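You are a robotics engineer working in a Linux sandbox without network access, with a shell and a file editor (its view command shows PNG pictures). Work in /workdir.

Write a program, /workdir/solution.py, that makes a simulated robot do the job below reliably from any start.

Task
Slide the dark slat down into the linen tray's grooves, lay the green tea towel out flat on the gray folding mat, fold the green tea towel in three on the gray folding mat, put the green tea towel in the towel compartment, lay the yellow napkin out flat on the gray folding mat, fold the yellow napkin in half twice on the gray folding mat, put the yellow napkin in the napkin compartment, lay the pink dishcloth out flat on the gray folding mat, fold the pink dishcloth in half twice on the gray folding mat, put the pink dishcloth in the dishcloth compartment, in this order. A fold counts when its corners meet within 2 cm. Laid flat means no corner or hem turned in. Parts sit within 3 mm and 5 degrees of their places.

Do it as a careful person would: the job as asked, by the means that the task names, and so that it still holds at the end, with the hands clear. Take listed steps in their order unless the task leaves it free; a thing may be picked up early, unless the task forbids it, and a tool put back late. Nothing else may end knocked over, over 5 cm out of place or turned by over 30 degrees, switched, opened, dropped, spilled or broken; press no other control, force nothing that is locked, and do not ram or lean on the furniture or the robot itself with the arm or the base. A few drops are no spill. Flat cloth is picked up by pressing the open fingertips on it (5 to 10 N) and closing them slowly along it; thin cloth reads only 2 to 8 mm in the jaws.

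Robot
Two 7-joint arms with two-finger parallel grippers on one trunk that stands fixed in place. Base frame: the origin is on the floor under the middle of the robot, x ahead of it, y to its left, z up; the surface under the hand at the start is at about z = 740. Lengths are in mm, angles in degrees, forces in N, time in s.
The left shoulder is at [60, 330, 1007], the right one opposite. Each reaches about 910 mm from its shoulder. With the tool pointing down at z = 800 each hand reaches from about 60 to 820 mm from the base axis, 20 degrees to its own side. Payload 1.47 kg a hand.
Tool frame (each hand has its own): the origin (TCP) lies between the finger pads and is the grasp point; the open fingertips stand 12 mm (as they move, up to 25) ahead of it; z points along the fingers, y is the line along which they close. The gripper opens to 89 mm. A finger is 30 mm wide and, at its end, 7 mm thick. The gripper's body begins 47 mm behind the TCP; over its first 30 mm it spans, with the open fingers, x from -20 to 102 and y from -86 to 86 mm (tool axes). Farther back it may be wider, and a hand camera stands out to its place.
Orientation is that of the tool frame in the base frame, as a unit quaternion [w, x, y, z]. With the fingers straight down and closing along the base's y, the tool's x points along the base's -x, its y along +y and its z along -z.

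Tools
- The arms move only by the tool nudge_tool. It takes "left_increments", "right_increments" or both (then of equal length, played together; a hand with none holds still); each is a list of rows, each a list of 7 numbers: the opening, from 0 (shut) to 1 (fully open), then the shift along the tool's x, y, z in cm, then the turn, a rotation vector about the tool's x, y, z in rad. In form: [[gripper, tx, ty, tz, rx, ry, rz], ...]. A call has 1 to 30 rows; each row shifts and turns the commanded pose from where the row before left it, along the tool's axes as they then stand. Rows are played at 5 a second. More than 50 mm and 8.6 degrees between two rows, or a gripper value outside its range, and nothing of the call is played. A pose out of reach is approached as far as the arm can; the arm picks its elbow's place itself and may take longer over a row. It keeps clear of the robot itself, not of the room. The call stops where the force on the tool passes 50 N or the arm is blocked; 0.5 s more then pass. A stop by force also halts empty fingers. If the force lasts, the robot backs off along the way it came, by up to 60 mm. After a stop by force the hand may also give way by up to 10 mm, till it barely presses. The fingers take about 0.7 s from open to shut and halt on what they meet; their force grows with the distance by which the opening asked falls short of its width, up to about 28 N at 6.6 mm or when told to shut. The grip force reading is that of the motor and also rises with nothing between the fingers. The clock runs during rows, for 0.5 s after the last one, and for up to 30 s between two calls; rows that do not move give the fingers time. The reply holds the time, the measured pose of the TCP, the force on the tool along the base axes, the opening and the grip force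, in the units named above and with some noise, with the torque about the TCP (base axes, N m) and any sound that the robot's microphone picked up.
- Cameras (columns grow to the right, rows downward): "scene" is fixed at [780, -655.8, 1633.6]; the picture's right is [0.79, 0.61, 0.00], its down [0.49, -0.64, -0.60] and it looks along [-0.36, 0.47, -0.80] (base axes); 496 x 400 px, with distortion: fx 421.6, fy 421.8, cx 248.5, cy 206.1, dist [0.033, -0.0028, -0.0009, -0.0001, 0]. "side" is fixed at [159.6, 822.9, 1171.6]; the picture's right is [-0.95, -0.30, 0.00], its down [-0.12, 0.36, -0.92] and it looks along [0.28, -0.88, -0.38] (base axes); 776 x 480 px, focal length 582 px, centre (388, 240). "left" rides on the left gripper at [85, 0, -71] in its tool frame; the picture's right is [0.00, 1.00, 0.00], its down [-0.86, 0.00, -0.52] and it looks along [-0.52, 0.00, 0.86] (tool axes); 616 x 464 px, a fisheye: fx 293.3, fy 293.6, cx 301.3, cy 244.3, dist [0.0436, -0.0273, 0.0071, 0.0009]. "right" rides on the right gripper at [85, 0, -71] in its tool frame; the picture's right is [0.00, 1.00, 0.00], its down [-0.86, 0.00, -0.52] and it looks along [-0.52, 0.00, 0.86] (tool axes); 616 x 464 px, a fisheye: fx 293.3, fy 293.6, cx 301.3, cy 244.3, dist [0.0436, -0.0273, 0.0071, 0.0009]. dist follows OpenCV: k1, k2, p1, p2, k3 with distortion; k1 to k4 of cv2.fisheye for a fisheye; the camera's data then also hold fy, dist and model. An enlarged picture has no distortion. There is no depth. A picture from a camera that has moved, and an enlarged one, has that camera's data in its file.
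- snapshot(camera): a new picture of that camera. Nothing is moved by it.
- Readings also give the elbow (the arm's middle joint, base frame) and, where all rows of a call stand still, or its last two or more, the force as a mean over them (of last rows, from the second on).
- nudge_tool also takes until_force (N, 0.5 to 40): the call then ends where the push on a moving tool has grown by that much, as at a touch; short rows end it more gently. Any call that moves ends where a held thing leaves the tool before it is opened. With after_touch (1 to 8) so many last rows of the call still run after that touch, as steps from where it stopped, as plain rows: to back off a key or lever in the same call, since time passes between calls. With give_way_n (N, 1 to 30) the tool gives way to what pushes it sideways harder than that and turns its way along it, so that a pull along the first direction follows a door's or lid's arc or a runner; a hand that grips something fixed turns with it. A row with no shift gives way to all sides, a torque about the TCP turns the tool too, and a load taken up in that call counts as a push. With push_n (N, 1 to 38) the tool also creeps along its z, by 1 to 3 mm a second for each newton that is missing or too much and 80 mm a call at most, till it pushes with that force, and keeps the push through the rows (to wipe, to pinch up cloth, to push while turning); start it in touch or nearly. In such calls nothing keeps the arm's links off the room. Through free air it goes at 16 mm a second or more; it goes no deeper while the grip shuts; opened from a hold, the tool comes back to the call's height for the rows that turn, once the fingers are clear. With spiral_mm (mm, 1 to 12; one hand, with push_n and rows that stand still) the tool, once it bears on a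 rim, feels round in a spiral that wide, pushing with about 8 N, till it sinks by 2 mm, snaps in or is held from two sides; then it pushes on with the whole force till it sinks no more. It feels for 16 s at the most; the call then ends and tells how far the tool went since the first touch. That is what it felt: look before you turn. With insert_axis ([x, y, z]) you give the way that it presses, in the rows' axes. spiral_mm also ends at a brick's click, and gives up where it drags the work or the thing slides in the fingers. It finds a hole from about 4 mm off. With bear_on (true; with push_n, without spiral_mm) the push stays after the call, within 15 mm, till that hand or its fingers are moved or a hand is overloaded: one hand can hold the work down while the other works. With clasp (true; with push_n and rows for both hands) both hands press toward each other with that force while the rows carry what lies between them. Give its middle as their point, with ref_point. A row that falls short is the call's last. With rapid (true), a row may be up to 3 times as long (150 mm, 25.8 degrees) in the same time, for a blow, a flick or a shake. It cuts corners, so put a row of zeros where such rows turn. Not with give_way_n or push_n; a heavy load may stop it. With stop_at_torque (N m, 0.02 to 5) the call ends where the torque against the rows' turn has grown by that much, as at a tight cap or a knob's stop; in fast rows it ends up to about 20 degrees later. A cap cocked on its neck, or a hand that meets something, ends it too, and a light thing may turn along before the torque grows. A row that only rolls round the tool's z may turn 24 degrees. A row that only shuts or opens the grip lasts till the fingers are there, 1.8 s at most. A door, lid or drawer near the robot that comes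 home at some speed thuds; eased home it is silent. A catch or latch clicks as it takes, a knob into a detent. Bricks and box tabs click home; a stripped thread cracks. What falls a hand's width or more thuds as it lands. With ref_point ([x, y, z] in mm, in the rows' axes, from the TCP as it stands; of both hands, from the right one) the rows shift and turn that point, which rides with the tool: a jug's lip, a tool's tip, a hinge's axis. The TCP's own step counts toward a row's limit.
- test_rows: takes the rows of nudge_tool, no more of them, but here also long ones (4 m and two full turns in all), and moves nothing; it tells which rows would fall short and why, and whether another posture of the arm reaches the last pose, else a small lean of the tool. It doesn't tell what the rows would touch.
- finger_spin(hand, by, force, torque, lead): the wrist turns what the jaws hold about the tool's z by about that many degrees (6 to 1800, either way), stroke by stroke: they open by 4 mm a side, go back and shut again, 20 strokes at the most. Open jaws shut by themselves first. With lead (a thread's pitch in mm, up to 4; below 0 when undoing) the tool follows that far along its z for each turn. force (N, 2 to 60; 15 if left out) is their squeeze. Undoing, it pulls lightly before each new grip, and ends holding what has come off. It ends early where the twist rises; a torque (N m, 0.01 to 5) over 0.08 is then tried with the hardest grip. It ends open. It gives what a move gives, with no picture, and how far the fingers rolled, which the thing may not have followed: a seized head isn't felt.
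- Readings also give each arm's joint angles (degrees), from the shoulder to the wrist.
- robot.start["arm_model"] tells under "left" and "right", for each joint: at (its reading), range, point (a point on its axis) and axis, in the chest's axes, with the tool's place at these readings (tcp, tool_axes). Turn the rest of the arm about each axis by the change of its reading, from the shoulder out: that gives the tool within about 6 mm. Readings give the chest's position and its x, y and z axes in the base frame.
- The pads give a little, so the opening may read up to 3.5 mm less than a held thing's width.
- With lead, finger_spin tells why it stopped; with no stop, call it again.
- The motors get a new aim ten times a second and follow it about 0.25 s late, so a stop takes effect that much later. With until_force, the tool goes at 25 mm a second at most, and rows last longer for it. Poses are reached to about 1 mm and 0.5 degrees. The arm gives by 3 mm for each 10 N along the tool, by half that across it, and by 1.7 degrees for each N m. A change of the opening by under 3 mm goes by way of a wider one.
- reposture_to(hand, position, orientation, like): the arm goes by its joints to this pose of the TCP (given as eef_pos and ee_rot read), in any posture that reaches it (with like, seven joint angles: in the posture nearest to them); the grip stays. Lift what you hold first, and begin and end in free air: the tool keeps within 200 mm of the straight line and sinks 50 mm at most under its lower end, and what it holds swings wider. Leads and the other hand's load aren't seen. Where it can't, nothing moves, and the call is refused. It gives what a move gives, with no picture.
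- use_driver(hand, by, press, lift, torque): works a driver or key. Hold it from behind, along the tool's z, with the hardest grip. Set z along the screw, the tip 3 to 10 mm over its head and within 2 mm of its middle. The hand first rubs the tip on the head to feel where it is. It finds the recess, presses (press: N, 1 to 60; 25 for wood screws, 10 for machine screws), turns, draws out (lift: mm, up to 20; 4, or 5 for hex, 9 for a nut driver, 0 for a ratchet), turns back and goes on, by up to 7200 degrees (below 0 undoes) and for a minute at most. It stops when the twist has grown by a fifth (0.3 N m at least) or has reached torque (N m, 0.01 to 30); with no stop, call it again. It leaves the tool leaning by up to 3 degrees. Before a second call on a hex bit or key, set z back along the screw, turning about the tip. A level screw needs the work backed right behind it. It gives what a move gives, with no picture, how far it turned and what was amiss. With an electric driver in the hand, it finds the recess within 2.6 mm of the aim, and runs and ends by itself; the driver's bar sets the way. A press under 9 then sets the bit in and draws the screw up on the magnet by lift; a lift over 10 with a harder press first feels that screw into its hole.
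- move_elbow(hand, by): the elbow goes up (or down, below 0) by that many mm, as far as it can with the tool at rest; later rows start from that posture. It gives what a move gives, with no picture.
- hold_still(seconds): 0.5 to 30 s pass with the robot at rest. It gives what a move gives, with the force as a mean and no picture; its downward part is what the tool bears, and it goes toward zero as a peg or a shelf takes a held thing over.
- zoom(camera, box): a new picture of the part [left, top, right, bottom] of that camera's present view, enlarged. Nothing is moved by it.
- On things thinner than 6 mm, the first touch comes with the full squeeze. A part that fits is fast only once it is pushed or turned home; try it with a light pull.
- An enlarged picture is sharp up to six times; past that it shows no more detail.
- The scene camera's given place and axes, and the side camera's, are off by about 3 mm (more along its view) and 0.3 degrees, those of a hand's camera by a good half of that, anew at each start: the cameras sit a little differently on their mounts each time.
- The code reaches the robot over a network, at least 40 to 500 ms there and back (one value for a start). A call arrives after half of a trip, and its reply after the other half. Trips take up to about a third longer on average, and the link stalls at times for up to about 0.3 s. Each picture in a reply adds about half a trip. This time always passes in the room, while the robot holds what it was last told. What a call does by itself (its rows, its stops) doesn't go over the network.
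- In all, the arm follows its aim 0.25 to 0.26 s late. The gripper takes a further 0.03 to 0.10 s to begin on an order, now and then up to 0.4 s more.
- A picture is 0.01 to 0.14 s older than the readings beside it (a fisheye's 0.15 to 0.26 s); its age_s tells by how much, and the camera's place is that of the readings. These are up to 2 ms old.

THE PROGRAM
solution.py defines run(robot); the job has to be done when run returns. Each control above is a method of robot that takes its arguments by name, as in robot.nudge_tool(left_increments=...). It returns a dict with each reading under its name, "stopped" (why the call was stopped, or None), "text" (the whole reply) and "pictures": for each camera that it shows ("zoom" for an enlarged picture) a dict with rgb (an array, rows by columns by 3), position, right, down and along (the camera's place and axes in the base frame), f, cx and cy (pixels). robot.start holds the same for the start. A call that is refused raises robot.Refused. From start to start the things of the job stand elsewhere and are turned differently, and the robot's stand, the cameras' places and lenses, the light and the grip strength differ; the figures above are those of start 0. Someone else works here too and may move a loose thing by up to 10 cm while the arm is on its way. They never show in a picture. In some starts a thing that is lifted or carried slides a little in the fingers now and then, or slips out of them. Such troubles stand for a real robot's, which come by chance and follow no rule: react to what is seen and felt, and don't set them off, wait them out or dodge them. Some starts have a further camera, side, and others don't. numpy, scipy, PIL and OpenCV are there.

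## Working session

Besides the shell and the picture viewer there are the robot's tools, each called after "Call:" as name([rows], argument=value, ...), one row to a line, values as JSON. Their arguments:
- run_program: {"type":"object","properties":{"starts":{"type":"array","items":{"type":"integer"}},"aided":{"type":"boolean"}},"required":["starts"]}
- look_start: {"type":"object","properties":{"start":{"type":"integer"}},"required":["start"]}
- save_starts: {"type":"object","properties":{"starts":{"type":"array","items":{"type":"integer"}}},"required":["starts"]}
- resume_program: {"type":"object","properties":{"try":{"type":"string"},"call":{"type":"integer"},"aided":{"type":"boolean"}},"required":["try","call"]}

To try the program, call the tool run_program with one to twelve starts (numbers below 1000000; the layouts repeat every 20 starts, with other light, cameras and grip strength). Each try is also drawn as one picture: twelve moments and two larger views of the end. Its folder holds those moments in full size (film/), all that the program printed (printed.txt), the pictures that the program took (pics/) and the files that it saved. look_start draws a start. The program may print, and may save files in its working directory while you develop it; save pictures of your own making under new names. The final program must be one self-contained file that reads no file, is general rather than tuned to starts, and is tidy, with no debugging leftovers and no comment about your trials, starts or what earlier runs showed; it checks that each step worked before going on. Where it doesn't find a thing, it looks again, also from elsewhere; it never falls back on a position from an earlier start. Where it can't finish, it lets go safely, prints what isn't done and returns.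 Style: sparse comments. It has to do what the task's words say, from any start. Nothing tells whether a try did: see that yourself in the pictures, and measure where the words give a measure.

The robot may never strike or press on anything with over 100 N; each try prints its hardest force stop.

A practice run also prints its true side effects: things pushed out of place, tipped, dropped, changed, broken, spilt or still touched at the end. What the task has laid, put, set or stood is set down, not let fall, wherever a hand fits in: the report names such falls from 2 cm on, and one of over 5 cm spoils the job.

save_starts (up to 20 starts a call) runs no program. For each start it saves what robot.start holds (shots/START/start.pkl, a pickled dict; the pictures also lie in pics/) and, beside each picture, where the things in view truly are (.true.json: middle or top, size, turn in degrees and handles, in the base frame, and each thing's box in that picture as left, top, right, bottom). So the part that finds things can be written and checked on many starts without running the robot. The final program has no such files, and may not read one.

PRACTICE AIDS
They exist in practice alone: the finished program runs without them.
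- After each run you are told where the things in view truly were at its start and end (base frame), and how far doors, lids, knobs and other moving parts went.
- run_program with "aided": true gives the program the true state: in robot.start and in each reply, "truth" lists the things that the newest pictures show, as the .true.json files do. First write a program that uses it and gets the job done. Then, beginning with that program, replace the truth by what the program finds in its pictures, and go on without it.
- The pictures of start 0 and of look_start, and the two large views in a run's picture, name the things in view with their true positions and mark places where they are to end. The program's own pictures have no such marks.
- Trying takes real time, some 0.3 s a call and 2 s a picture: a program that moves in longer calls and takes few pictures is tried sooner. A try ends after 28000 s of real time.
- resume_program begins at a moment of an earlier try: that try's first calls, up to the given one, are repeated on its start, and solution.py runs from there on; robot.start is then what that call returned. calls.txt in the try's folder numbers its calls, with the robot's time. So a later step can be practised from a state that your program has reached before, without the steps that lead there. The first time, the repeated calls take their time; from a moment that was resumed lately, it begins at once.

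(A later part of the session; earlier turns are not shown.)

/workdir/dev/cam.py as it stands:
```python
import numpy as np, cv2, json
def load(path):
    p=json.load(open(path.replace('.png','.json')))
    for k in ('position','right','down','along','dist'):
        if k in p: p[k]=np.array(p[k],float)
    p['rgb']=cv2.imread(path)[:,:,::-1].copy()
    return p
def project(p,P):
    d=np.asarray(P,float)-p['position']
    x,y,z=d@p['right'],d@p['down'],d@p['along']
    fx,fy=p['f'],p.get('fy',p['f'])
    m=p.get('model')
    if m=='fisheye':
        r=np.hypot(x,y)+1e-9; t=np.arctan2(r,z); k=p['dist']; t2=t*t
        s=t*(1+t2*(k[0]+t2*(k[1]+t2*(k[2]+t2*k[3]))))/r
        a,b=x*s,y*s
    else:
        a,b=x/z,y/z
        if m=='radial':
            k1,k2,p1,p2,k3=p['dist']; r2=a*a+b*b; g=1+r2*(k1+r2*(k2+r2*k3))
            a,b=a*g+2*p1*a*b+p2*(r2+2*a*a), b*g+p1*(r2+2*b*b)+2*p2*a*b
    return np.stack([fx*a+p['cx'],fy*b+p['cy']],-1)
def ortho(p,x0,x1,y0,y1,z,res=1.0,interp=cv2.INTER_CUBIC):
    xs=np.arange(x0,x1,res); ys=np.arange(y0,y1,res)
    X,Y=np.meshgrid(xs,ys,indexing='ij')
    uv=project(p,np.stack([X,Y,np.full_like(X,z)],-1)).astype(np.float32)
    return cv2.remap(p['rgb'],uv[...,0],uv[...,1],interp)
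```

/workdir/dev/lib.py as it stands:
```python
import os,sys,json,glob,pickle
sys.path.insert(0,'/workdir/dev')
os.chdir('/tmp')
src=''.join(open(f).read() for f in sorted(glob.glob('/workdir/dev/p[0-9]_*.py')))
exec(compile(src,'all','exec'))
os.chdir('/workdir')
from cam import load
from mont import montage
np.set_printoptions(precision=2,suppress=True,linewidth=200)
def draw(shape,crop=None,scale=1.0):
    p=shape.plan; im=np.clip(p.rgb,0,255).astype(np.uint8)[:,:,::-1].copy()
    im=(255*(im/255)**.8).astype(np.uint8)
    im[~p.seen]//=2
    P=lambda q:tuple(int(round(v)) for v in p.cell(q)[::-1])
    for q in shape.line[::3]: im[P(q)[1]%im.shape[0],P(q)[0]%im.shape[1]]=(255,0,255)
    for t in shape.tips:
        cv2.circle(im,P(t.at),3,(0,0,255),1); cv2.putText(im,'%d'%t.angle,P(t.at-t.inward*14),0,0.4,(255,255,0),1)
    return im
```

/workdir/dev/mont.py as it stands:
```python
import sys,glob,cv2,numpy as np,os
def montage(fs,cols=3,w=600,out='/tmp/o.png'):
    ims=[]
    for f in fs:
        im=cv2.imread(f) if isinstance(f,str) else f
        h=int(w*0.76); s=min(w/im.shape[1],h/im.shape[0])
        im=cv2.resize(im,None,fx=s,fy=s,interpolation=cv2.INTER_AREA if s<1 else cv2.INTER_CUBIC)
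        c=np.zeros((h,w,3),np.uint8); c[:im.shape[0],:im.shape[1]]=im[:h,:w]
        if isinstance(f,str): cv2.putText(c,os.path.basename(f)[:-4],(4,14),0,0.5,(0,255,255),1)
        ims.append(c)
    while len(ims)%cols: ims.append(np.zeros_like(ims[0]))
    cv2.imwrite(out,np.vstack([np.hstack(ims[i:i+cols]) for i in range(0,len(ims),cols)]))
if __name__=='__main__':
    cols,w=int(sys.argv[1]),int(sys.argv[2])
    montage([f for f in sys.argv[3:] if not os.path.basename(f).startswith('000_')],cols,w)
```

View /tmp/o.png

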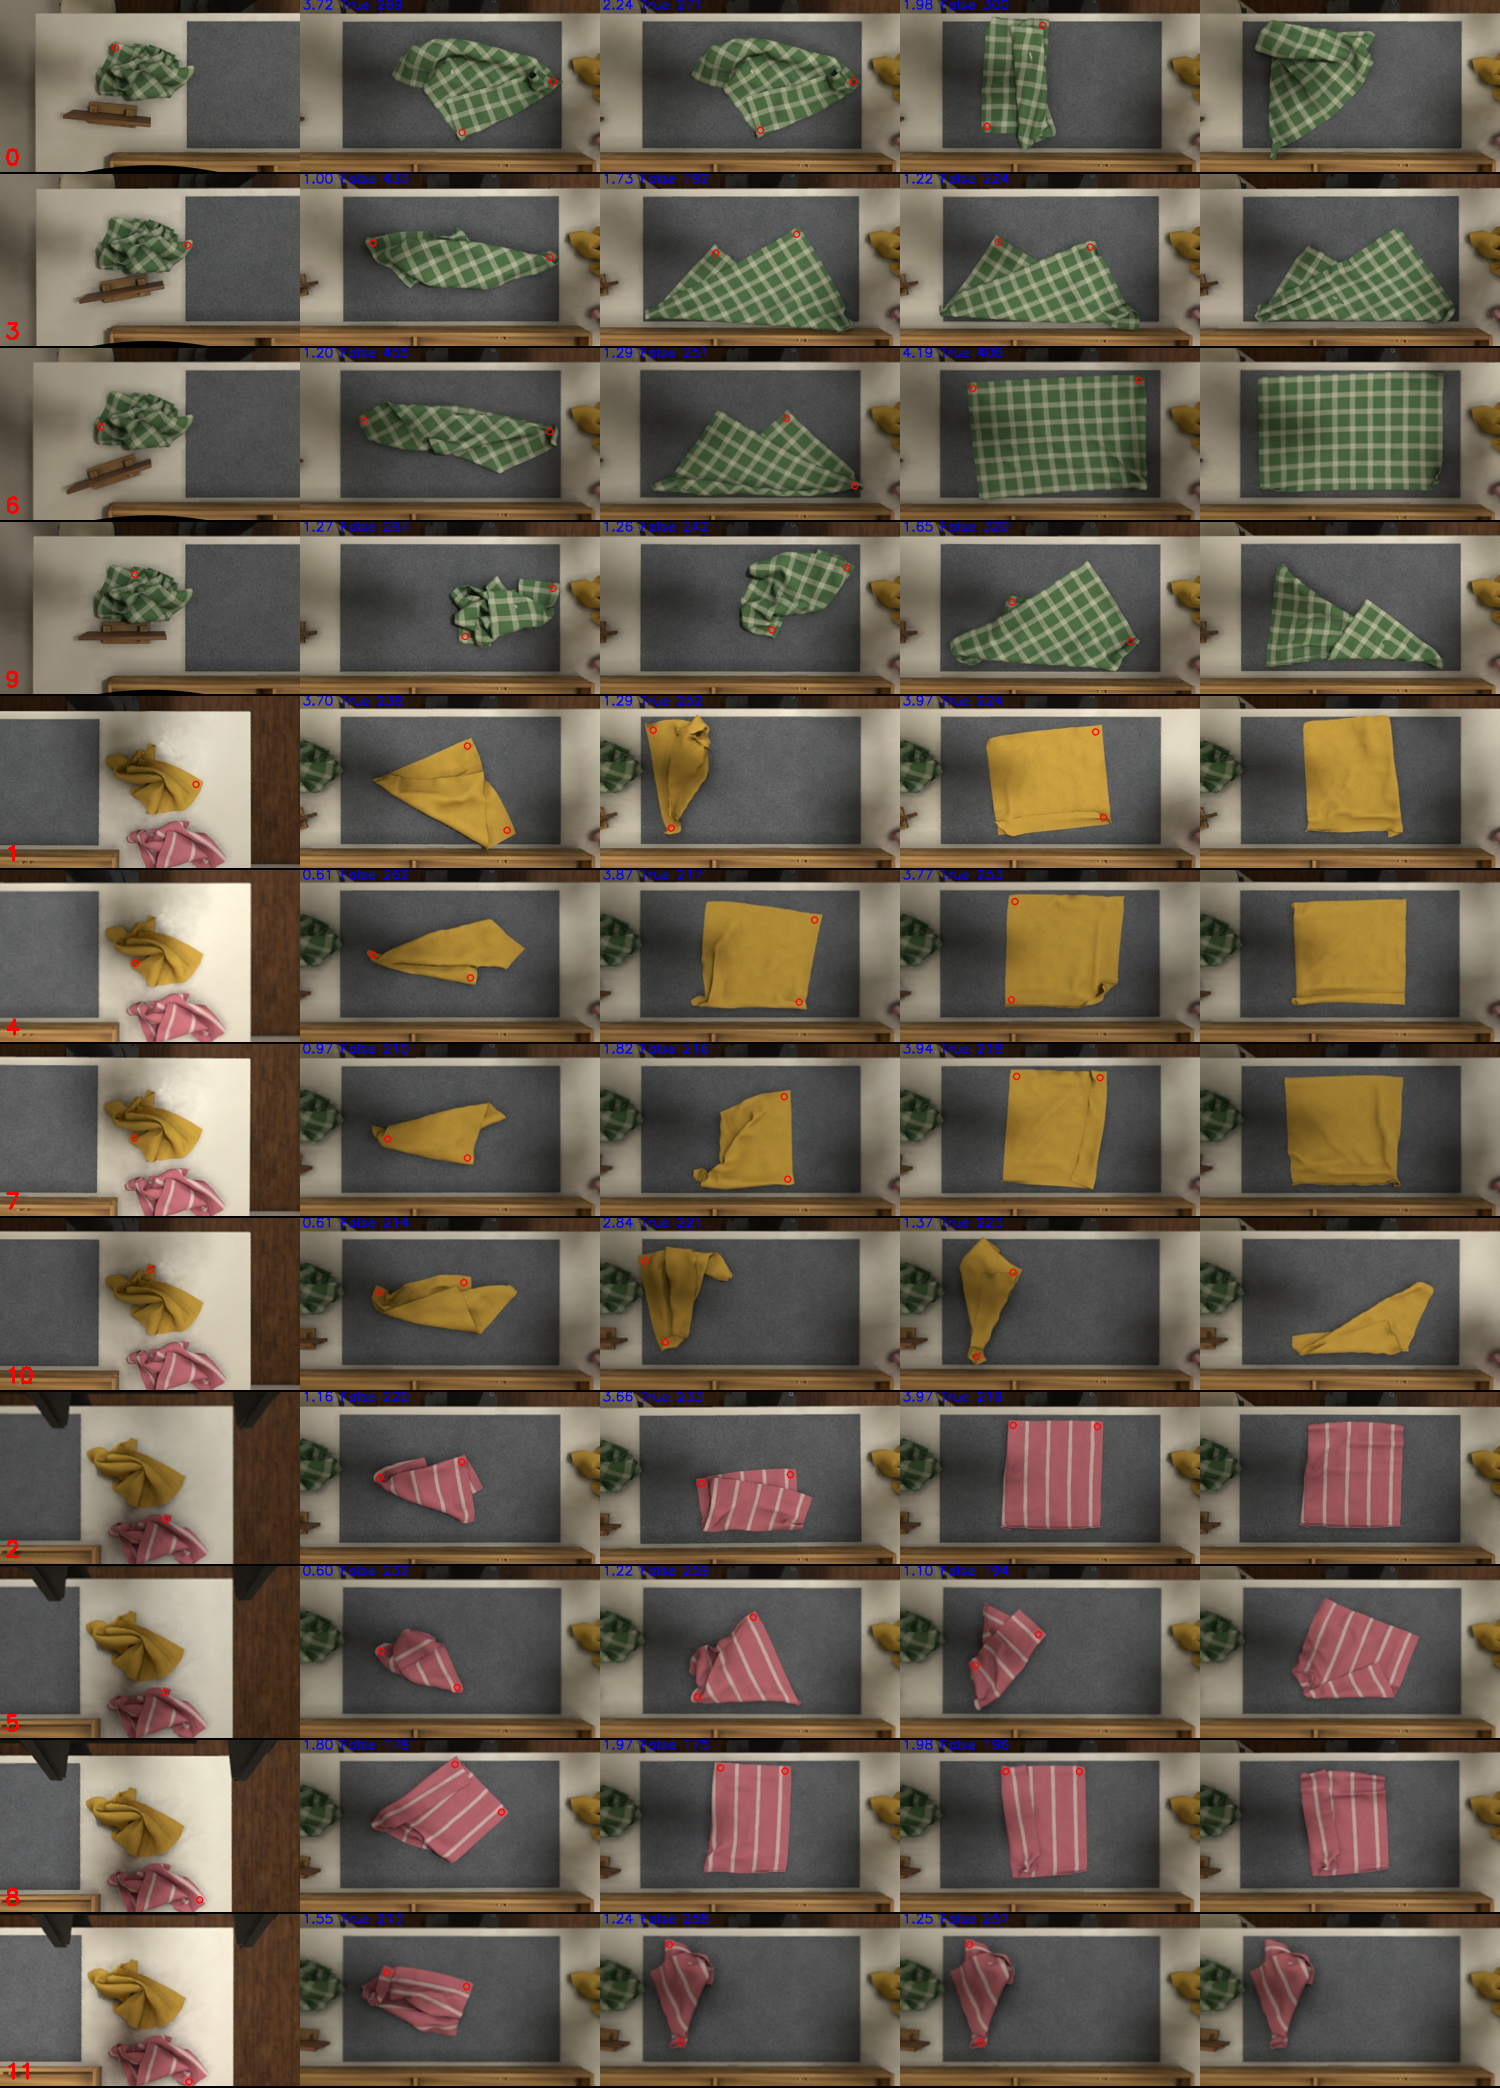

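```bash
cd /workdir; grep -h TEST -A3 runs/005_start2/log.txt | cut -c1-330 | head -24; echo; sed -n 1,200p runs/005_start2/log.txt | grep -v TEST | tail -22 | cut -c1-300
```

```text
TEST 90 (400, -70) 270 -270 0 left hand would fall short: row 11 (row 11: the arm would meet the other arm; short by 8.0 mm and 0.0 degrees; another posture of the arm reaches the last pose) ['stopped', 'text', 'left hand would fall short', 'truth', 'pictures']
TEST 90 (400, -70) 270 -270 12 every row is in reach ['stopped', 'text', 'every row is in reach', 'truth', 'pictures']
TEST 90 (400, -70) 270 -270 24 every row is in reach ['stopped', 'text', 'every row is in reach', 'truth', 'pictures']
TEST 90 (400, -70) 180 -180 0 every row is in reach ['stopped', 'text', 'every row is in reach', 'truth', 'pictures']
TEST 90 (400, -70) 180 -180 12 every row is in reach ['stopped', 'text', 'every row is in reach', 'truth', 'pictures']
TEST 90 (400, -70) 180 -180 24 every row is in reach ['stopped', 'text', 'every row is in reach', 'truth', 'pictures']
TEST 90 (400, -70) 270 -90 0 right hand would fall short: row 1, 2, 3, 4, 5, 6, 7, 8, 9, 10, 11 (row 1: joint 3, 7 at its end (1 is at the shoulder); short by 1.0 mm and 102.0 degrees; another posture of the arm reaches the last pose) ['stopped', 'text', 'right hand would fall short', 'truth', 'pictures']
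TEST 90 (400, -70) 270 -90 12 right hand would fall short: row 1, 2, 3, 4, 5, 6, 7, 8, 9, 10, 11 (row 1: joint 3, 7 at its end (1 is at the shoulder); short by 1.0 mm and 102.0 degrees; another posture of the arm reaches the last pose) ['stopped', 'text', 'right hand would fall short', 'truth', 'pictures']
TEST 90 (400, -70) 270 -90 24 right hand would fall short: row 1, 2, 3, 4, 5, 6, 7, 8, 9, 10, 11 (row 1: joint 3, 7 at its end (1 is at the shoulder); short by 1.0 mm and 102.0 degrees; another posture of the arm reaches the last pose) ['stopped', 'text', 'right hand would fall short', 'truth', 'pictures']
TEST 0 (400, 0) 180 -180 0 every row is in reach ['stopped', 'text', 'every row is in reach', 'truth', 'pictures']
TEST 0 (400, 0) 180 -180 12 every row is in reach ['stopped', 'text', 'every row is in reach', 'truth', 'pictures']
TEST 0 (400, 0) 180 -180 24 every row is in reach ['stopped', 'text', 'every row is in reach', 'truth', 'pictures']
TEST 0 (400, 140) 180 -180 0 every row is in reach ['stopped', 'text', 'every row is in reach', 'truth', 'pictures']
TEST 0 (400, 140) 180 -180 12 every row is in reach ['stopped', 'text', 'every row is in reach', 'truth', 'pictures']
TEST 0 (400, 140) 180 -180 24 every row is in reach ['stopped', 'text', 'every row is in reach', 'truth', 'pictures']
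TEST 180 (400, -270) 180 -180 0 left hand would fall short: row 5, 6 (row 5: the arm would meet the other arm; short by 4.0 mm and 0.0 degrees; no clear posture reaches the last pose from here; it does with the tool turned by [-11.0, -11.0, 0.0] degrees about the base axes) ['stopped', 'text', 'left hand would fall short', 'trut
TEST 180 (400, -270) 180 -180 12 left hand would fall short: row 2 (row 2: the arm would meet the other arm; short by 40.0 mm and 1.0 degrees; no clear posture reaches the last pose from here; it does with the tool turned by [10.0, -11.0, 2.0] degrees about the base axes) ['stopped', 'text', 'left hand would fall short', 'truth'
TEST 180 (400, -270) 180 -180 24 left hand would fall short: row 2 (row 2: the arm would meet the other arm; short by 59.0 mm and 3.0 degrees; another posture of the arm reaches the last pose) ['stopped', 'text', 'left hand would fall short', 'truth', 'pictures']
TEST 180 (400, -270) 180 -90 0 left hand would fall short: row 4, 5, 6, 7 (row 4: the arm would meet the other arm; short by 9.0 mm and 0.0 degrees; no clear posture reaches the last pose from here; it does with the tool turned by [-11.0, -11.0, 0.0] degrees about the base axes)
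right hand would fall short: row 1, 2, 3, 4, 5, 6, 7, 8, 9, 10, 11 (row 1: joint 3, 7 at its end (1 is at the shoulder); short by 1.0 mm and 102.0 degrees; another posture of the arm reaches the last pose) ['stopped', 'text', 'left hand would fall short', 'right hand would fall short', 'truth', 'pictures']
TEST 180 (400, -270) 180 -90 12 left hand would fall short: row 9, 10, 11 (row 9: the arm would meet the other arm; short by 6.0 mm and 0.0 degrees; no clear posture reaches the last pose from here; it does with the tool turned by [10.0, -11.0, 2.0] degrees about the base axes)
right hand would fall short: row 1, 2, 3, 4, 5, 6, 7, 8, 9, 10, 11 (row 1: joint 3, 7 at its end (1 is at the shoulder); short by 1.0 mm and 102.0 degrees; another posture of the arm reaches the last pose) ['stopped', 'text', 'left hand would fall short', 'right hand would fall short', 'truth', 'pictures']
TEST 180 (400, -270) 180 -90 24 left hand would fall short: row 2 (row 2: the arm would meet the other arm; short by 23.0 mm and 1.0 degrees; another posture of the arm reaches the last pose)
right hand would fall short: row 1, 2, 3, 4, 5, 6, 7, 8, 9, 10, 11 (row 1: joint 3, 7 at its end (1 is at the shoulder); short by 1.0 mm and 102.0 degrees; another posture of the arm reaches the last pose) ['stopped', 'text', 'left hand would fall short', 'right hand would fall short', 'truth', 'pictures']

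  52.4 n6 l [510, 33, 849, 270, 0, -12, 36] err [0.8, 1.9, -1.2, -0.2] F [-0.1, 0.7, -1.0] w 35.6 q [29, 15, 0, 116, 15, 44, 109] | r [510, -173, 849, -270, 0, 12, 36] err [-1.9, -4.8, 0.1, 0.0] F [-0.2, 0.9, -0.3] w 35.5 q [-107, -12, 119, 127, 30, 49, 83] 
  54.8 n8 r [331, -70, 1040, -180, 12, 0, 89] err [-0.0, -0.8, 1.8, 0.0] F [-0.6, -0.1, 0.2] w 88.7 q [-93, 32, 152, 128, -26, 76, 67] | l [400, 260, 980, 230, 0, 0, 36] err [0.4, 0.4, -0.3, -0.1] F [-0.8, 0.5, 0.4] w 35.6 q [24, -25, -11, 135, -5, 71, 66] 
LOOK pink area 33254.0 True [([405.0, -197.0], 91, (125, 235)), ([528.0, -181.0], 92, (240, 125)), ([524.0, 49.0], 107, (80, 235)), ([449.0, 74.0], 95, (40, 80)), ([382.0, 36.0], 94, (235, 55))]
  57.0 n6 l [398, 21, 856, 276, 1, -12, 36] err [-0.2, 1.7, -0.8, -0.2] F [-0.8, -0.1, -0.5] w 35.6 q [31, -1, 8, 136, 14, 38, 124] | r [417, -179, 856, -264, -1, 12, 36] err [-1.9, -1.5, 1.8, 0.2] F [-0.3, 0.5, 0.4] w 35.5 q [-108, 18, 125, 145, -5, 44, 106] 
  59.1 n7 l [398, 21, 747, 276, 1, -12, 36] err [1.2, 1.0, -0.1, -0.3] F [-0.3, 0.7, 3.9] w 35.6 q [31, 15, 10, 139, 18, 18, 118] | r [417, -179, 747, -264, -1, 12, 36] err [-0.9, -1.4, 1.7, 0.2] F [-0.2, 0.3, -0.2] w 35.5 q [-100, -14, 121, 146, 48, 33, 64] 
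  60.3 n3 l [398, 21, 747, 276, 1, -12, 36] err [1.1, 1.0, 0.0, -0.3] F [-0.6, 0.4, 3.9] w 35.6 q [31, 15, 10, 139, 18, 18, 118] | r [417, -179, 745, -264, -1, 12, 36] err [-0.6, -1.1, 1.7, 0.2] F [-0.6, -0.2, 2.4] w 35.2 q [-100, -15, 121, 145, 49, 33, 64] 
  62.0 n5 l [410, 22, 746, 276, 1, -12, 0] err [-0.5, 0.1, 1.5, -0.2] F [-2.3, 0.5, 6.8] w 3.4 q [30, 16, 9, 137, 19, 20, 117] | r [430, -178, 744, -264, -1, 12, 0] err [-1.3, -1.5, 3.0, -0.2] F [-4.4, -1.6, 10.2] w 4.0 q [-102, -18, 122, 143, 50, 35, 63] 
  64.7 n8 l [380, 58, 1023, 270, 0, -12, 0] err [-1.0, 2.1, -2.8, 0.1] F [0.5, 0.4, 0.7] w 2.5 q [28, -18, 6, 125, 12, 67, 120] | r [380, -138, 1023, -270, 0, 12, 0] err [-1.5, 1.0, 0.3, 0.1] F [0.4, -0.4, 0.6] w 4.3 q [-110, 34, 144, 130, -10, 71, 130] 
  66.1 n12 l [380, 126, 1023, 270, 0, -12, 0] err [-0.6, -58.1, -1.5, 0.0] F [0.0, 0.6, 0.8] w 2.5 q [28, -19, 5, 125, 13, 68, 118] | r [380, -206, 1023, -270, 0, 12, 0] err [-0.4, 58.2, 0.5, 0.0] F [-0.3, -0.1, -0.7] w 4.0 q [-110, 35, 143, 131, -11, 72, 130] STOP stopped in row 3 (left hand): the 
STRETCH 214.81415387110226 stopped in row 3 (left hand): the force on the tool changed by as much as was asked; the commanded pose now lies on the row's line, as far along as the tool got 2.5 4.0
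  71.4 n19 l [496, 35, 749, 270, 0, -12, 0] err [2.5, -1.1, 1.2, 0.1] F [-0.7, 0.1, 0.1] w 2.5 q [27, 25, 5, 121, 17, 29, 106] | r [496, -175, 749, -270, 0, 12, 0] err [-0.3, -1.4, 1.7, 0.0] F [-1.9, 0.1, 4.1] w 4.0 q [-112, -28, 127, 130, 54, 43, 65] 
  73.8 n6 l [510, 35, 849, 270, 0, -12, 36] err [2.3, -0.7, 2.9, 0.1] F [0.1, -0.5, 0.4] w 36.6 q [27, 15, 3, 116, 14, 44, 110] | r [510, -175, 849, -270, 0, 12, 36] err [-1.2, 0.0, 1.1, 0.0] F [-0.1, -0.4, 0.2] w 36.0 q [-101, -15, 112, 126, 34, 50, 80] 
  76.2 n8 r [331, -70, 1040, -180, 12, 0, 89] err [0.2, -0.5, -0.3, 0.2] F [-0.3, 0.1, 0.5] w 88.2 q [-87, 34, 147, 128, -29, 78, 70] | l [400, 260, 980, 230, 0, 0, 36] err [4.8, -0.4, 1.3, -0.2] F [-0.5, 0.4, -0.0] w 36.6 q [20, -25, -8, 134, -3, 70, 64] 
LOOK pink area 56201.0 True [([270.0, -167.0], 88, (260, 225)), ([519.0, -183.0], 101, (25, 255)), ([518.0, 47.0], 89, (30, 240)), ([274.0, 53.0], 88, (225, 255))]
  78.5 n6 l [288, 37, 856, 269, 0, -12, 36] err [1.4, -1.0, -0.1, 0.0] F [0.3, 0.1, -0.6] w 36.6 q [30, -19, 19, 153, 23, 38, 120] | r [286, -153, 856, -271, 0, 12, 36] err [-2.8, -0.6, 0.0, -0.2] F [0.3, -0.2, -0.3] w 36.6 q [-117, 44, 144, 166, -20, 46, 138] 
  80.9 n7 l [288, 37, 747, 269, 0, -12, 36] err [0.8, 0.5, 0.7, 0.0] F [-0.2, 0.1, 0.1] w 36.6 q [31, 2, 21, 157, 29, 13, 113] | r [286, -153, 747, -271, 0, 12, 36] err [-0.4, -1.4, -0.2, 0.0] F [-0.1, -0.3, 0.7] w 36.6 q [-110, 15, 138, 172, 2, 12, 117] 
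  82.1 n3 l [288, 37, 745, 269, 0, -12, 36] err [1.6, -0.5, 1.8, 0.1] F [-0.4, 1.2, 2.8] w 36.6 q [32, 3, 21, 156, 29, 13, 114] | r [286, -153, 745, -271, 0, 12, 36] err [-0.1, -1.1, 1.4, -0.1] F [-3.0, -2.1, 9.3] w 37.5 q [-109, 14, 137, 172, 3, 13, 117] 
  83.2 n5 l [302, 37, 744, 269, 0, -12, 0] err [-8.4, -1.0, 5.0, 0.1] F [-0.3, -0.3, 3.1] w 3.1 q [31, 3, 20, 156, 28, 13, 114] | r [300, -153, 746, -271, 0, 12, 0] err [-10.8, 0.1, 2.1, 0.0] F [-0.6, 0.1, 2.8] w 4.2 q [-109, 14, 137, 171, 3, 13, 117] STOP stopped in row 3 (left hand): the force on 
SETBACK stopped in row 3 (left hand): the force on the tool passed its limit at 50 N (the readings are from after the stop); the commanded pose is now the measured one
  85.8 n5 l [294, 36, 900, 269, 0, -12, 40] err [-1.2, -1.1, -2.7, 0.0] F [0.4, 0.0, 0.5] w 40.4 q [29, -23, 18, 149, 21, 46, 122] | r [290, -153, 900, -271, 0, 12, 40] err [-3.3, -0.0, -1.3, 0.0] F [-1.1, -0.2, -0.1] w 40.5 q [-126, 45, 157, 162, -8, 54, 131] 
  88.0 n8 r [331, -70, 1040, -180, 12, 0, 89] err [0.5, -0.7, -0.1, -0.2] F [-0.1, 0.2, 0.2] w 88.6 q [-99, 31, 156, 129, -23, 74, 65] | l [400, 260, 980, 230, 0, 0, 40] err [1.5, -0.4, -0.8, 0.1] F [0.3, 0.6, 0.2] w 40.4 q [20, -25, -7, 135, -3, 70, 65] 
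LOOK pink area 54135.0 True [([281.0, -167.0], 94, (240, 220)), ([513.0, -186.0], 98, (25, 240)), ([517.0, 46.0], 93, (240, 240)), ([284.0, 52.0], 99, (220, 240))]
```

```bash
cd /workdir; sed -n 10,22p runs/005_start1/log.txt | cut -c1-250; grep -h STOP runs/005_start{0,8,11,9}/log.txt | grep -v "changed by" | cut -c1-420
```

```text
  29.9 n10 r [331, -70, 1040, -180, 12, 0, 89] err [-0.6, 0.5, 0.1, -0.1] F [-0.1, 0.6, 0.4] w 88.7 q [43, -28, 5, 130, -7, 70, 50] | l [400, 260, 980, 230, 0, 0, 45] err [-0.5, -0.6, 2.5, -0.2] F [-0.4, 0.7, 0.1] w 45.5 q [-20, -29, 27, 134, 13, 72,
LOOK yellow area 39445.0 True [([400.0, -248.0], 55, (315, 250)), ([557.0, 14.0], 122, (75, 310)), ([521.0, 79.0], 98, (130, 75)), ([304.0, -22.0], 92, (250, 115))]
  33.1 n4 l [514, 59, 856, 205, -11, -5, 36] err [0.8, 0.6, -0.3, -0.1] F [0.1, 0.4, 0.2] w 35.9 q [-7, 27, 39, 102, -8, 64, 59] | r [324, -30, 856, -155, 11, 5, 36] err [0.1, 0.7, -0.5, -0.0] F [0.3, -0.2, 0.3] w 35.3 q [47, -13, 4, 150, -8, 33, 32]
  35.4 n7 l [514, 59, 747, 205, -11, -5, 36] err [0.3, 0.3, 0.9, -0.1] F [0.3, 0.2, -0.1] w 35.9 q [-3, 37, 33, 106, -14, 50, 61] | r [324, -30, 747, -155, 11, 5, 36] err [-0.9, 1.3, 0.3, -0.0] F [0.1, 0.3, -0.1] w 35.3 q [44, 6, 4, 153, -25, 11, 46]
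  36.9 n3 l [514, 59, 745, 205, -11, -5, 36] err [0.5, -0.0, 2.4, -0.2] F [-0.6, 0.5, 3.1] w 35.9 q [-3, 38, 33, 106, -14, 50, 61] | r [324, -30, 745, -155, 11, 5, 36] err [-0.6, 1.5, 1.8, -0.1] F [-0.7, -1.3, 4.7] w 35.7 q [44, 6, 3, 152, -26, 11, 4
  38.9 n5 l [520, 46, 744, 205, -11, -5, 0] err [1.3, 0.4, 3.2, -0.0] F [-0.5, 1.6, 5.7] w 0.0 q [0, 39, 33, 102, -14, 51, 62] | r [330, -43, 744, -155, 11, 5, 0] err [0.3, 2.8, 2.3, -0.2] F [-1.3, 1.5, 4.1] w 3.3 q [42, 6, 3, 154, -26, 10, 45] 
  43.7 n13 l [380, 63, 1023, 270, 0, -12, 0] err [-0.9, 0.3, -0.2, -0.1] F [-0.2, 0.9, -0.2] w 0.0 q [-8, -24, 35, 124, 26, 72, 108] | r [380, -143, 1023, -90, 0, 12, 0] err [0.6, -0.6, 0.8, 0.2] F [0.2, 1.3, -0.4] w 1.6 q [56, -30, -26, 131, -3, 70,
  47.8 n13 l [380, 140, 1023, 270, 0, -12, 0] err [0.5, 0.1, -0.2, -0.1] F [-0.1, -0.3, 1.1] w 0.0 q [-9, -29, 26, 130, 25, 75, 98] | r [380, -220, 1023, -90, 0, 12, 0] err [0.0, 0.0, -0.4, 0.0] F [-0.3, 0.1, 0.6] w 1.6 q [50, -37, -31, 133, -7, 74, 
STRETCH 359.5175603304479 None 0.0 1.6
  53.4 n20 l [506, 108, 749, 270, 0, -12, 0] err [0.6, -0.1, -1.2, -0.1] F [0.0, 0.5, -0.4] w 0.0 q [-6, 24, 28, 127, 0, 28, 110] | r [506, -248, 749, -90, 0, 12, 0] err [0.2, -0.4, -0.3, -0.1] F [-2.2, -0.2, 3.8] w 2.0 q [51, 24, -45, 130, 47, 41, -
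  56.8 n6 l [520, 108, 849, 270, 0, -12, 36] err [1.4, 1.3, -2.3, 0.1] F [-0.1, 0.7, 0.2] w 36.1 q [-9, 13, 31, 121, 6, 43, 107] | r [520, -248, 849, -90, 0, 12, 36] err [1.7, -0.5, -1.4, 0.0] F [-0.1, 0.5, 0.4] w 35.7 q [59, 12, -56, 126, 28, 51, -1
  59.5 n8 r [331, -70, 1040, -180, 12, 0, 89] err [0.3, 0.3, 0.2, 0.0] F [-0.7, -0.3, 0.1] w 88.8 q [48, -28, 2, 130, -9, 70, 52] | l [400, 260, 980, 230, 0, 0, 36] err [1.6, -1.2, -1.1, -0.1] F [-0.3, 0.6, 0.4] w 36.1 q [-14, -27, 22, 135, 11, 71, 5
LOOK yellow area 25821.0 True [([277.0, -307.0], 95, (265, 90)), ([525.0, -263.0], 71, (35, 20)), ([516.0, -224.0], 78, (25, 35)), ([311.0, -163.0], 160, (20, 85)), ([281.0, -162.0], 124, (40, 25)), ([252.0, -188.0], 86, (25, 45))]
  34.2 n5 l [387, 160, 744, 299, 6, -10, 0] err [5.6, 2.6, 2.4, -0.1] F [0.0, -1.2, -0.3] w 2.8 q [-3, 3, 30, 157, 25, 12, 121] | r [497, -50, 745, -241, -6, 10, 0] err [8.8, 4.7, 4.0, -0.1] F [-0.1, 0.4, 1.3] w 3.6 q [21, 28, 8, 114, 13, 39, 79] STOP stopped in row 3 (left hand): the force on the tool passed its limit at 50 N (the readings are from after the stop); the commanded pose is now the measured one // stopp
  58.7 n15 l [524, 125, 749, 180, -12, 0, 0] err [-0.3, -226.1, 210.5, -0.2] F [-1.4, 0.3, 0.0] w 2.2 q [8, 24, 36, 94, 0, 52, 40] | r [278, 125, 749, -360, 12, 0, 0] err [-0.9, -242.8, 222.7, 0.1] F [1.0, 0.7, 0.3] w 2.5 q [-32, -86, 48, 145, 52, 97, 175] STOP the left hand fell short // stops so far: 1, the hardest at 50 N
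  87.9 n15 l [251, -265, 749, 180, 0, 0, 0] err [-3.3, 44.6, 27.0, -0.1] F [-0.1, 0.3, -2.0] w 1.8 q [47, 38, 29, 98, -22, 52, 85] | r [551, -265, 749, -180, 0, 0, 0] err [-0.1, 44.5, 33.9, 0.1] F [-1.6, 0.0, 0.1] w 2.4 q [-38, 31, 53, 119, -34, 46, 36] STOP stopped in row 15 (right hand): the force on the tool passed its limit at 50 N (the readings are from after the stop); the commanded pose is now the measured one
  82.8 n5 l [296, -4, 746, 270, 0, -12, 0] err [-2.6, -0.9, 1.6, 0.2] F [-0.4, -0.3, 0.9] w 2.7 q [11, 10, 41, 151, 6, 13, 136] | r [295, -170, 744, -270, 0, 12, 0] err [-1.0, -0.9, 2.8, 0.1] F [-0.5, -0.6, 1.5] w 4.9 q [49, -12, -19, 171, 25, 16, 97] STOP stopped in row 4 (right hand): the force on the tool passed its limit at 50 N (the readings are from after the stop); the commanded pose is now the measured one //
  66.2 n7 l [279, -253, 747, 187, 12, 1, 36] err [-0.7, 9.1, 104.1, 1.0] F [-0.2, 0.8, 0.1] w 36.2 q [47, 36, 35, 89, -36, 63, 101] | r [500, -227, 747, -173, -12, -1, 36] err [1.9, 1.1, 78.9, -0.2] F [0.3, 0.1, 0.2] w 35.6 q [-116, -26, 124, 115, 24, 65, -12] STOP the left hand fell short // chest axes: [[1.0, 0.0, 0.0], [0.0, 1.0, 0.0], [0.0, 0.0, 1.0]]
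  77.6 n7 l [280, -252, 747, 187, 12, 1, 36] err [2.7, -2.7, 106.2, 0.1] F [-0.2, 0.1, 0.2] w 35.6 q [47, 38, 36, 86, -37, 65, 100] | r [500, -227, 747, -173, -12, -1, 36] err [-1.4, -3.0, 78.7, 0.2] F [-0.1, -0.1, -0.5] w 36.5 q [-119, -23, 127, 116, 21, 63, -10] STOP the left hand fell short // chest axes: [[1.0, 0.0, 0.0], [0.0, 1.0, 0.0], [0.0, 0.0, 1.0]]
  35.8 n11 l [380, 71, 1123, 270, 0, -12, 0] err [0.6, -2.3, -0.7, 0.2] F [0.2, -0.8, -0.3] w 2.6 q [0, -20, 26, 107, 19, 86, 115] | r [380, -151, 1123, -270, 0, 12, 0] err [-3.1, -1.6, 1.2, 0.0] F [-0.3, 0.2, 0.4] w 0.1 q [-108, 34, 146, 113, -9, 87, 131] STOP stopped in row 11 (right hand): the held thing left the tool; the commanded pose is now the measured one // stopped in row 11 (right hand): the held thing lef
```

```bash
cd /workdir; ls runs/005_start6/pics/*.png runs/005_start2/pics/*.png runs/005_start4/pics/*.png | sed 's/.*start//; s/pics.//' | tr '\n' ' '; cat > /tmp/c.py <<'E'
exec(open('/workdir/dev/lib.py').read())
ims=[]
for s,k in ((6,-6),(4,-6),(2,-7)):
    fs=sorted(glob.glob(f'runs/005_start{s}/pics/*.png'))
    fs=fs[-6:] if s!=2 else fs[-7:-1]
    print(fs)
    for f in fs[:2]+fs[3:5]:
        im=cv2.imread(f)[170:400,160:450]; ims.append((255*(im/255)**.7).astype(np.uint8))
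    p=load(fs[5]); ims.append(ortho(p,230,570,-300,160,745)[:,:,::-1])
montage(ims,5,390)
E
python3 /tmp/c.py >/dev/null
```

```text
2/000_left.png 2/000_right.png 2/000_scene.png 2/000_side.png 2/025_left.png 2/037_right.png 2/043_left.png 2/044_right.png 2/048_scene.png 2/050_left.png 2/051_right.png 2/055_right.png 2/061_left.png 2/062_right.png 2/066_scene.png 2/069_left.png 2/070_right.png 2/073_right.png 2/082_right.png 4/000_left.png 4/000_right.png 4/000_scene.png 4/000_side.png 4/002_left.png 4/014_right.png 4/020_left.png 4/021_right.png 4/025_scene.png 4/027_left.png 4/028_right.png 4/032_right.png 4/039_left.png 4/040_right.png 4/044_scene.png 4/046_left.png 4/047_right.png 4/051_right.png 4/056_left.png 4/057_right.png 4/061_scene.png 4/063_left.png 4/064_right.png 4/068_right.png 6/000_left.png 6/000_right.png 6/000_scene.png 6/000_side.png 6/002_right.png 6/013_right.png 6/018_left.png 6/019_right.png 6/023_scene.png 6/025_left.png 6/026_right.png 6/030_right.png 6/035_left.png 6/036_right.png 6/040_scene.png 6/044_left.png 6/045_right.png 6/048_right.png 6/055_left.png 6/056_right.png 6/059_scene.png 6/061_left.png 6/062_right.png 6/066_right.png Traceback (most recent call last):
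  File "/tmp/c.py", line 9, in <module>
    p=load(fs[5]); ims.append(ortho(p,230,570,-300,160,745)[:,:,::-1])
                              ^^^^^
NameError: name 'ortho' is not defined
```

View /tmp/o.png

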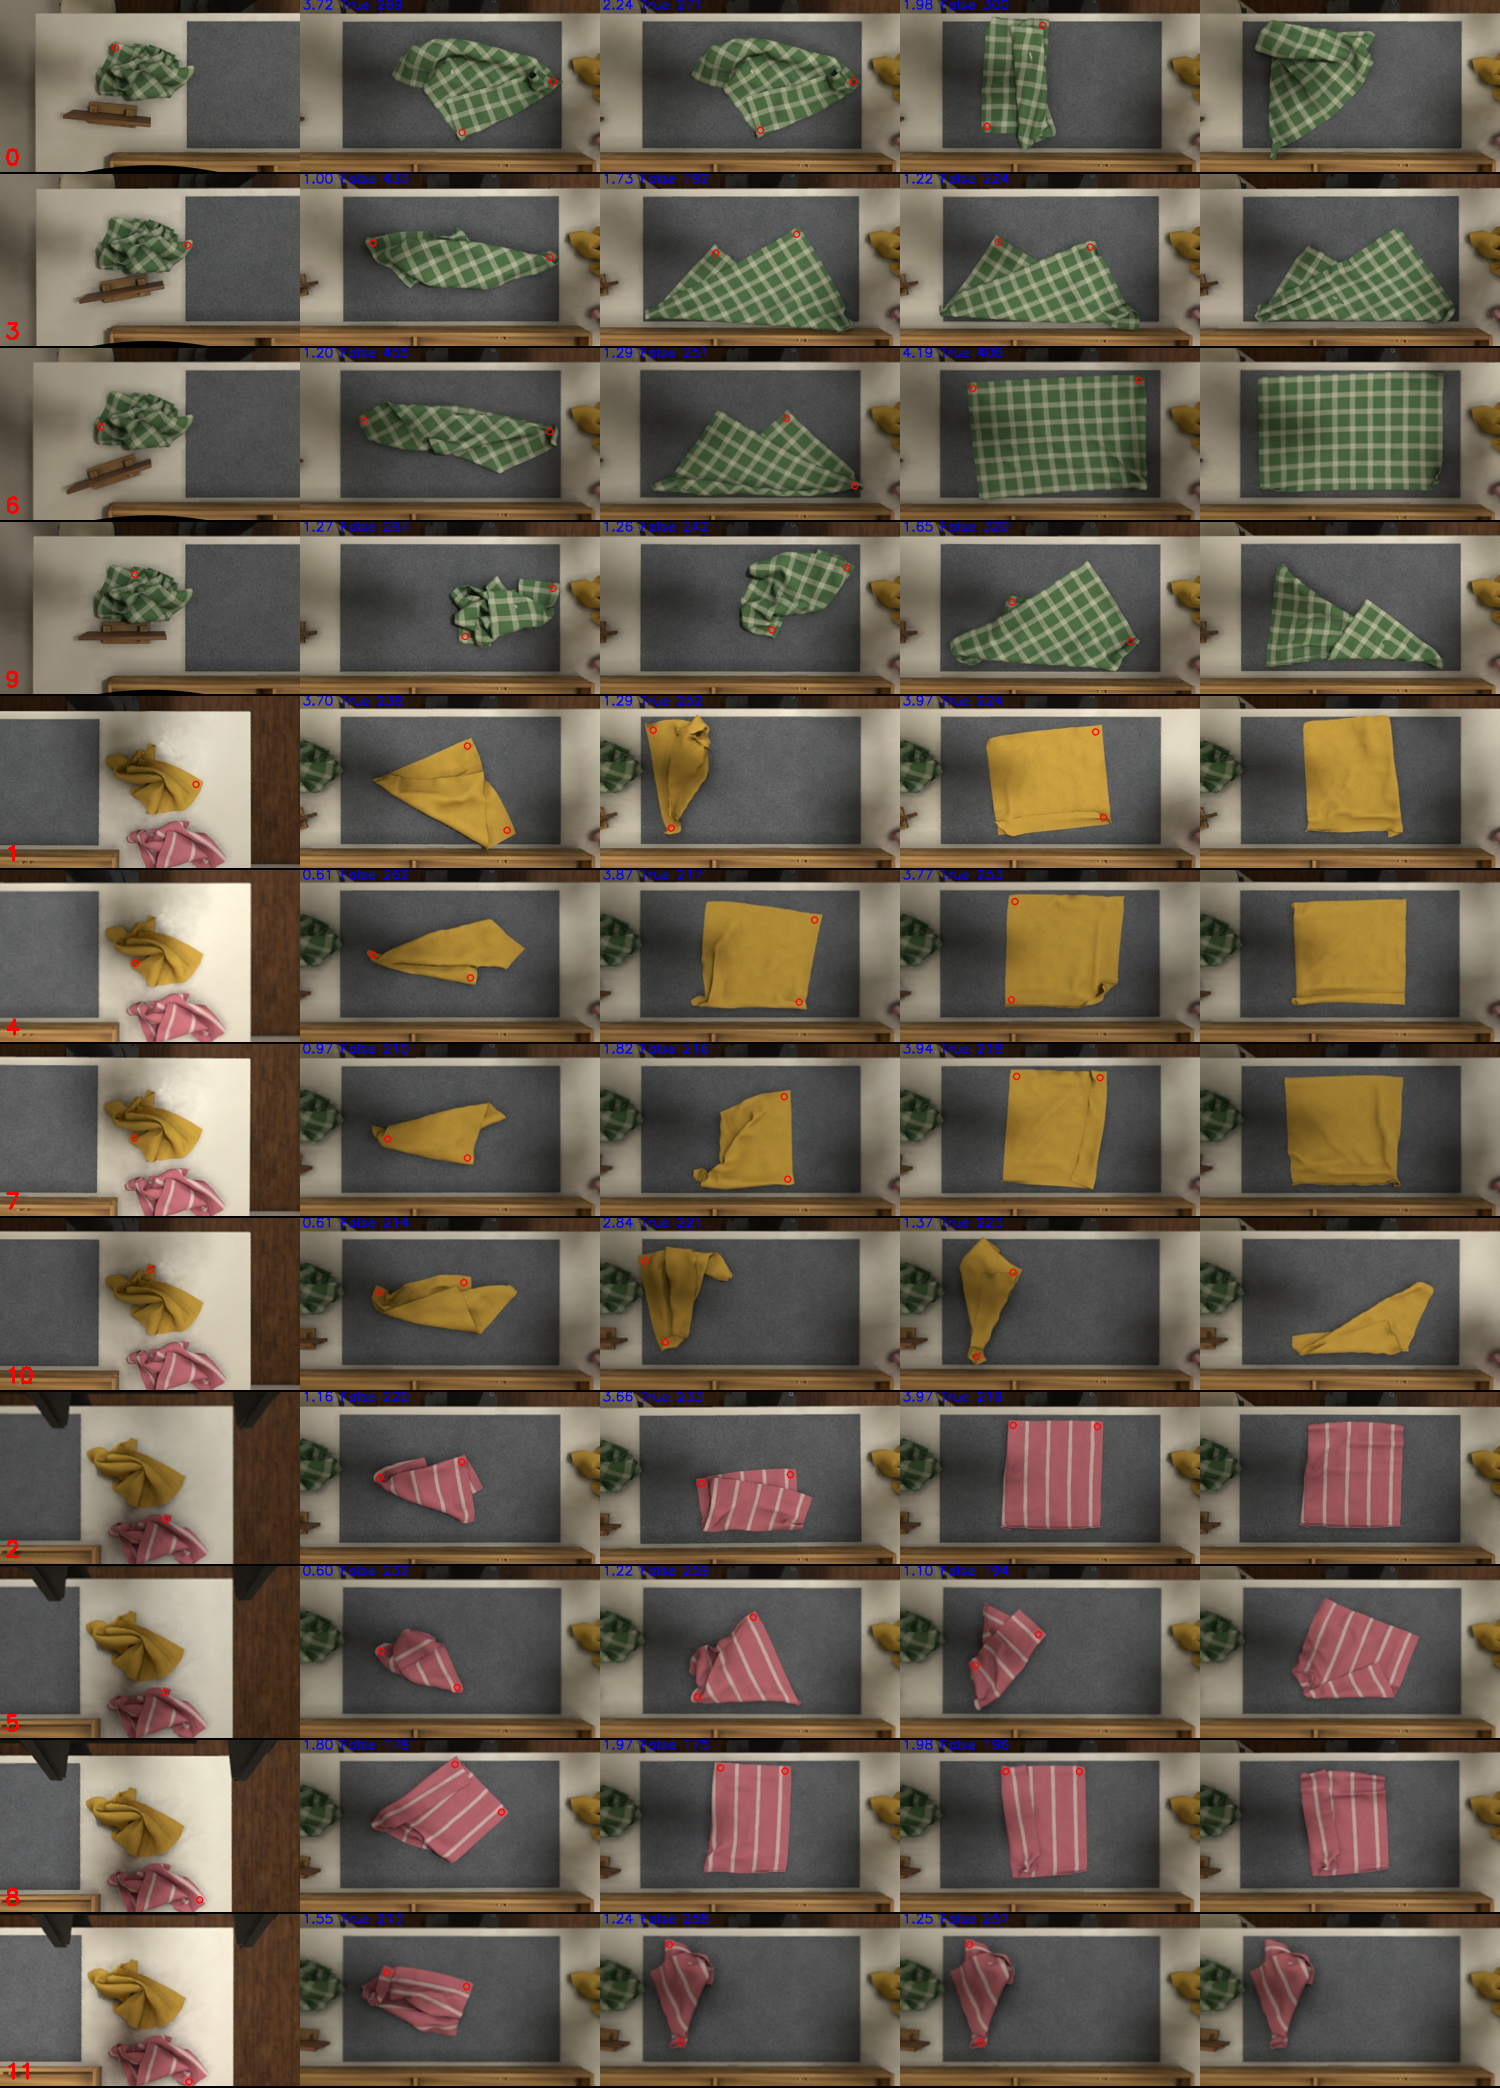

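```bash
cd /workdir; sed -i 's/from cam import load/from cam import load, ortho/' dev/lib.py; rm /tmp/o.png; python3 /tmp/c.py >/dev/null; grep -h LOOK runs/005_start{6,4}/log.txt | cut -c1-250 | sed -n '4,5p;8,10p'
```

```text
LOOK green area 105189.0 True [([287.0, -260.0], 90, (275, 420)), ([554.0, -232.0], 92, (400, 280)), ([531.0, 152.0], 85, (275, 400)), ([268.0, 146.0], 89, (420, 270))]
LOOK green area 111349.0 True [([277.0, -279.0], 97, (265, 430)), ([532.0, -277.0], 92, (415, 265)), ([534.0, 113.0], 129, (35, 405)), ([514.0, 130.0], 138, (20, 30)), ([267.0, 141.0], 95, (435, 40))]
LOOK yellow area 58428.0 True [([281.0, -169.0], 97, (220, 270)), ([511.0, -207.0], 35, (275, 30)), ([526.0, 55.0], 91, (225, 270)), ([311.0, 94.0], 85, (265, 225))]
LOOK yellow area 63952.0 True [([266.0, -163.0], 97, (260, 270)), ([519.0, -172.0], 88, (210, 260)), ([509.0, 44.0], 136, (30, 80)), ([464.0, 83.0], 135, (205, 45)), ([269.0, 97.0], 86, (265, 210))]
LOOK yellow area 59027.0 True [([284.0, -204.0], 79, (30, 270)), ([509.0, -207.0], 46, (30, 20)), ([515.0, 54.0], 87, (245, 265)), ([276.0, 57.0], 89, (265, 245))]
```

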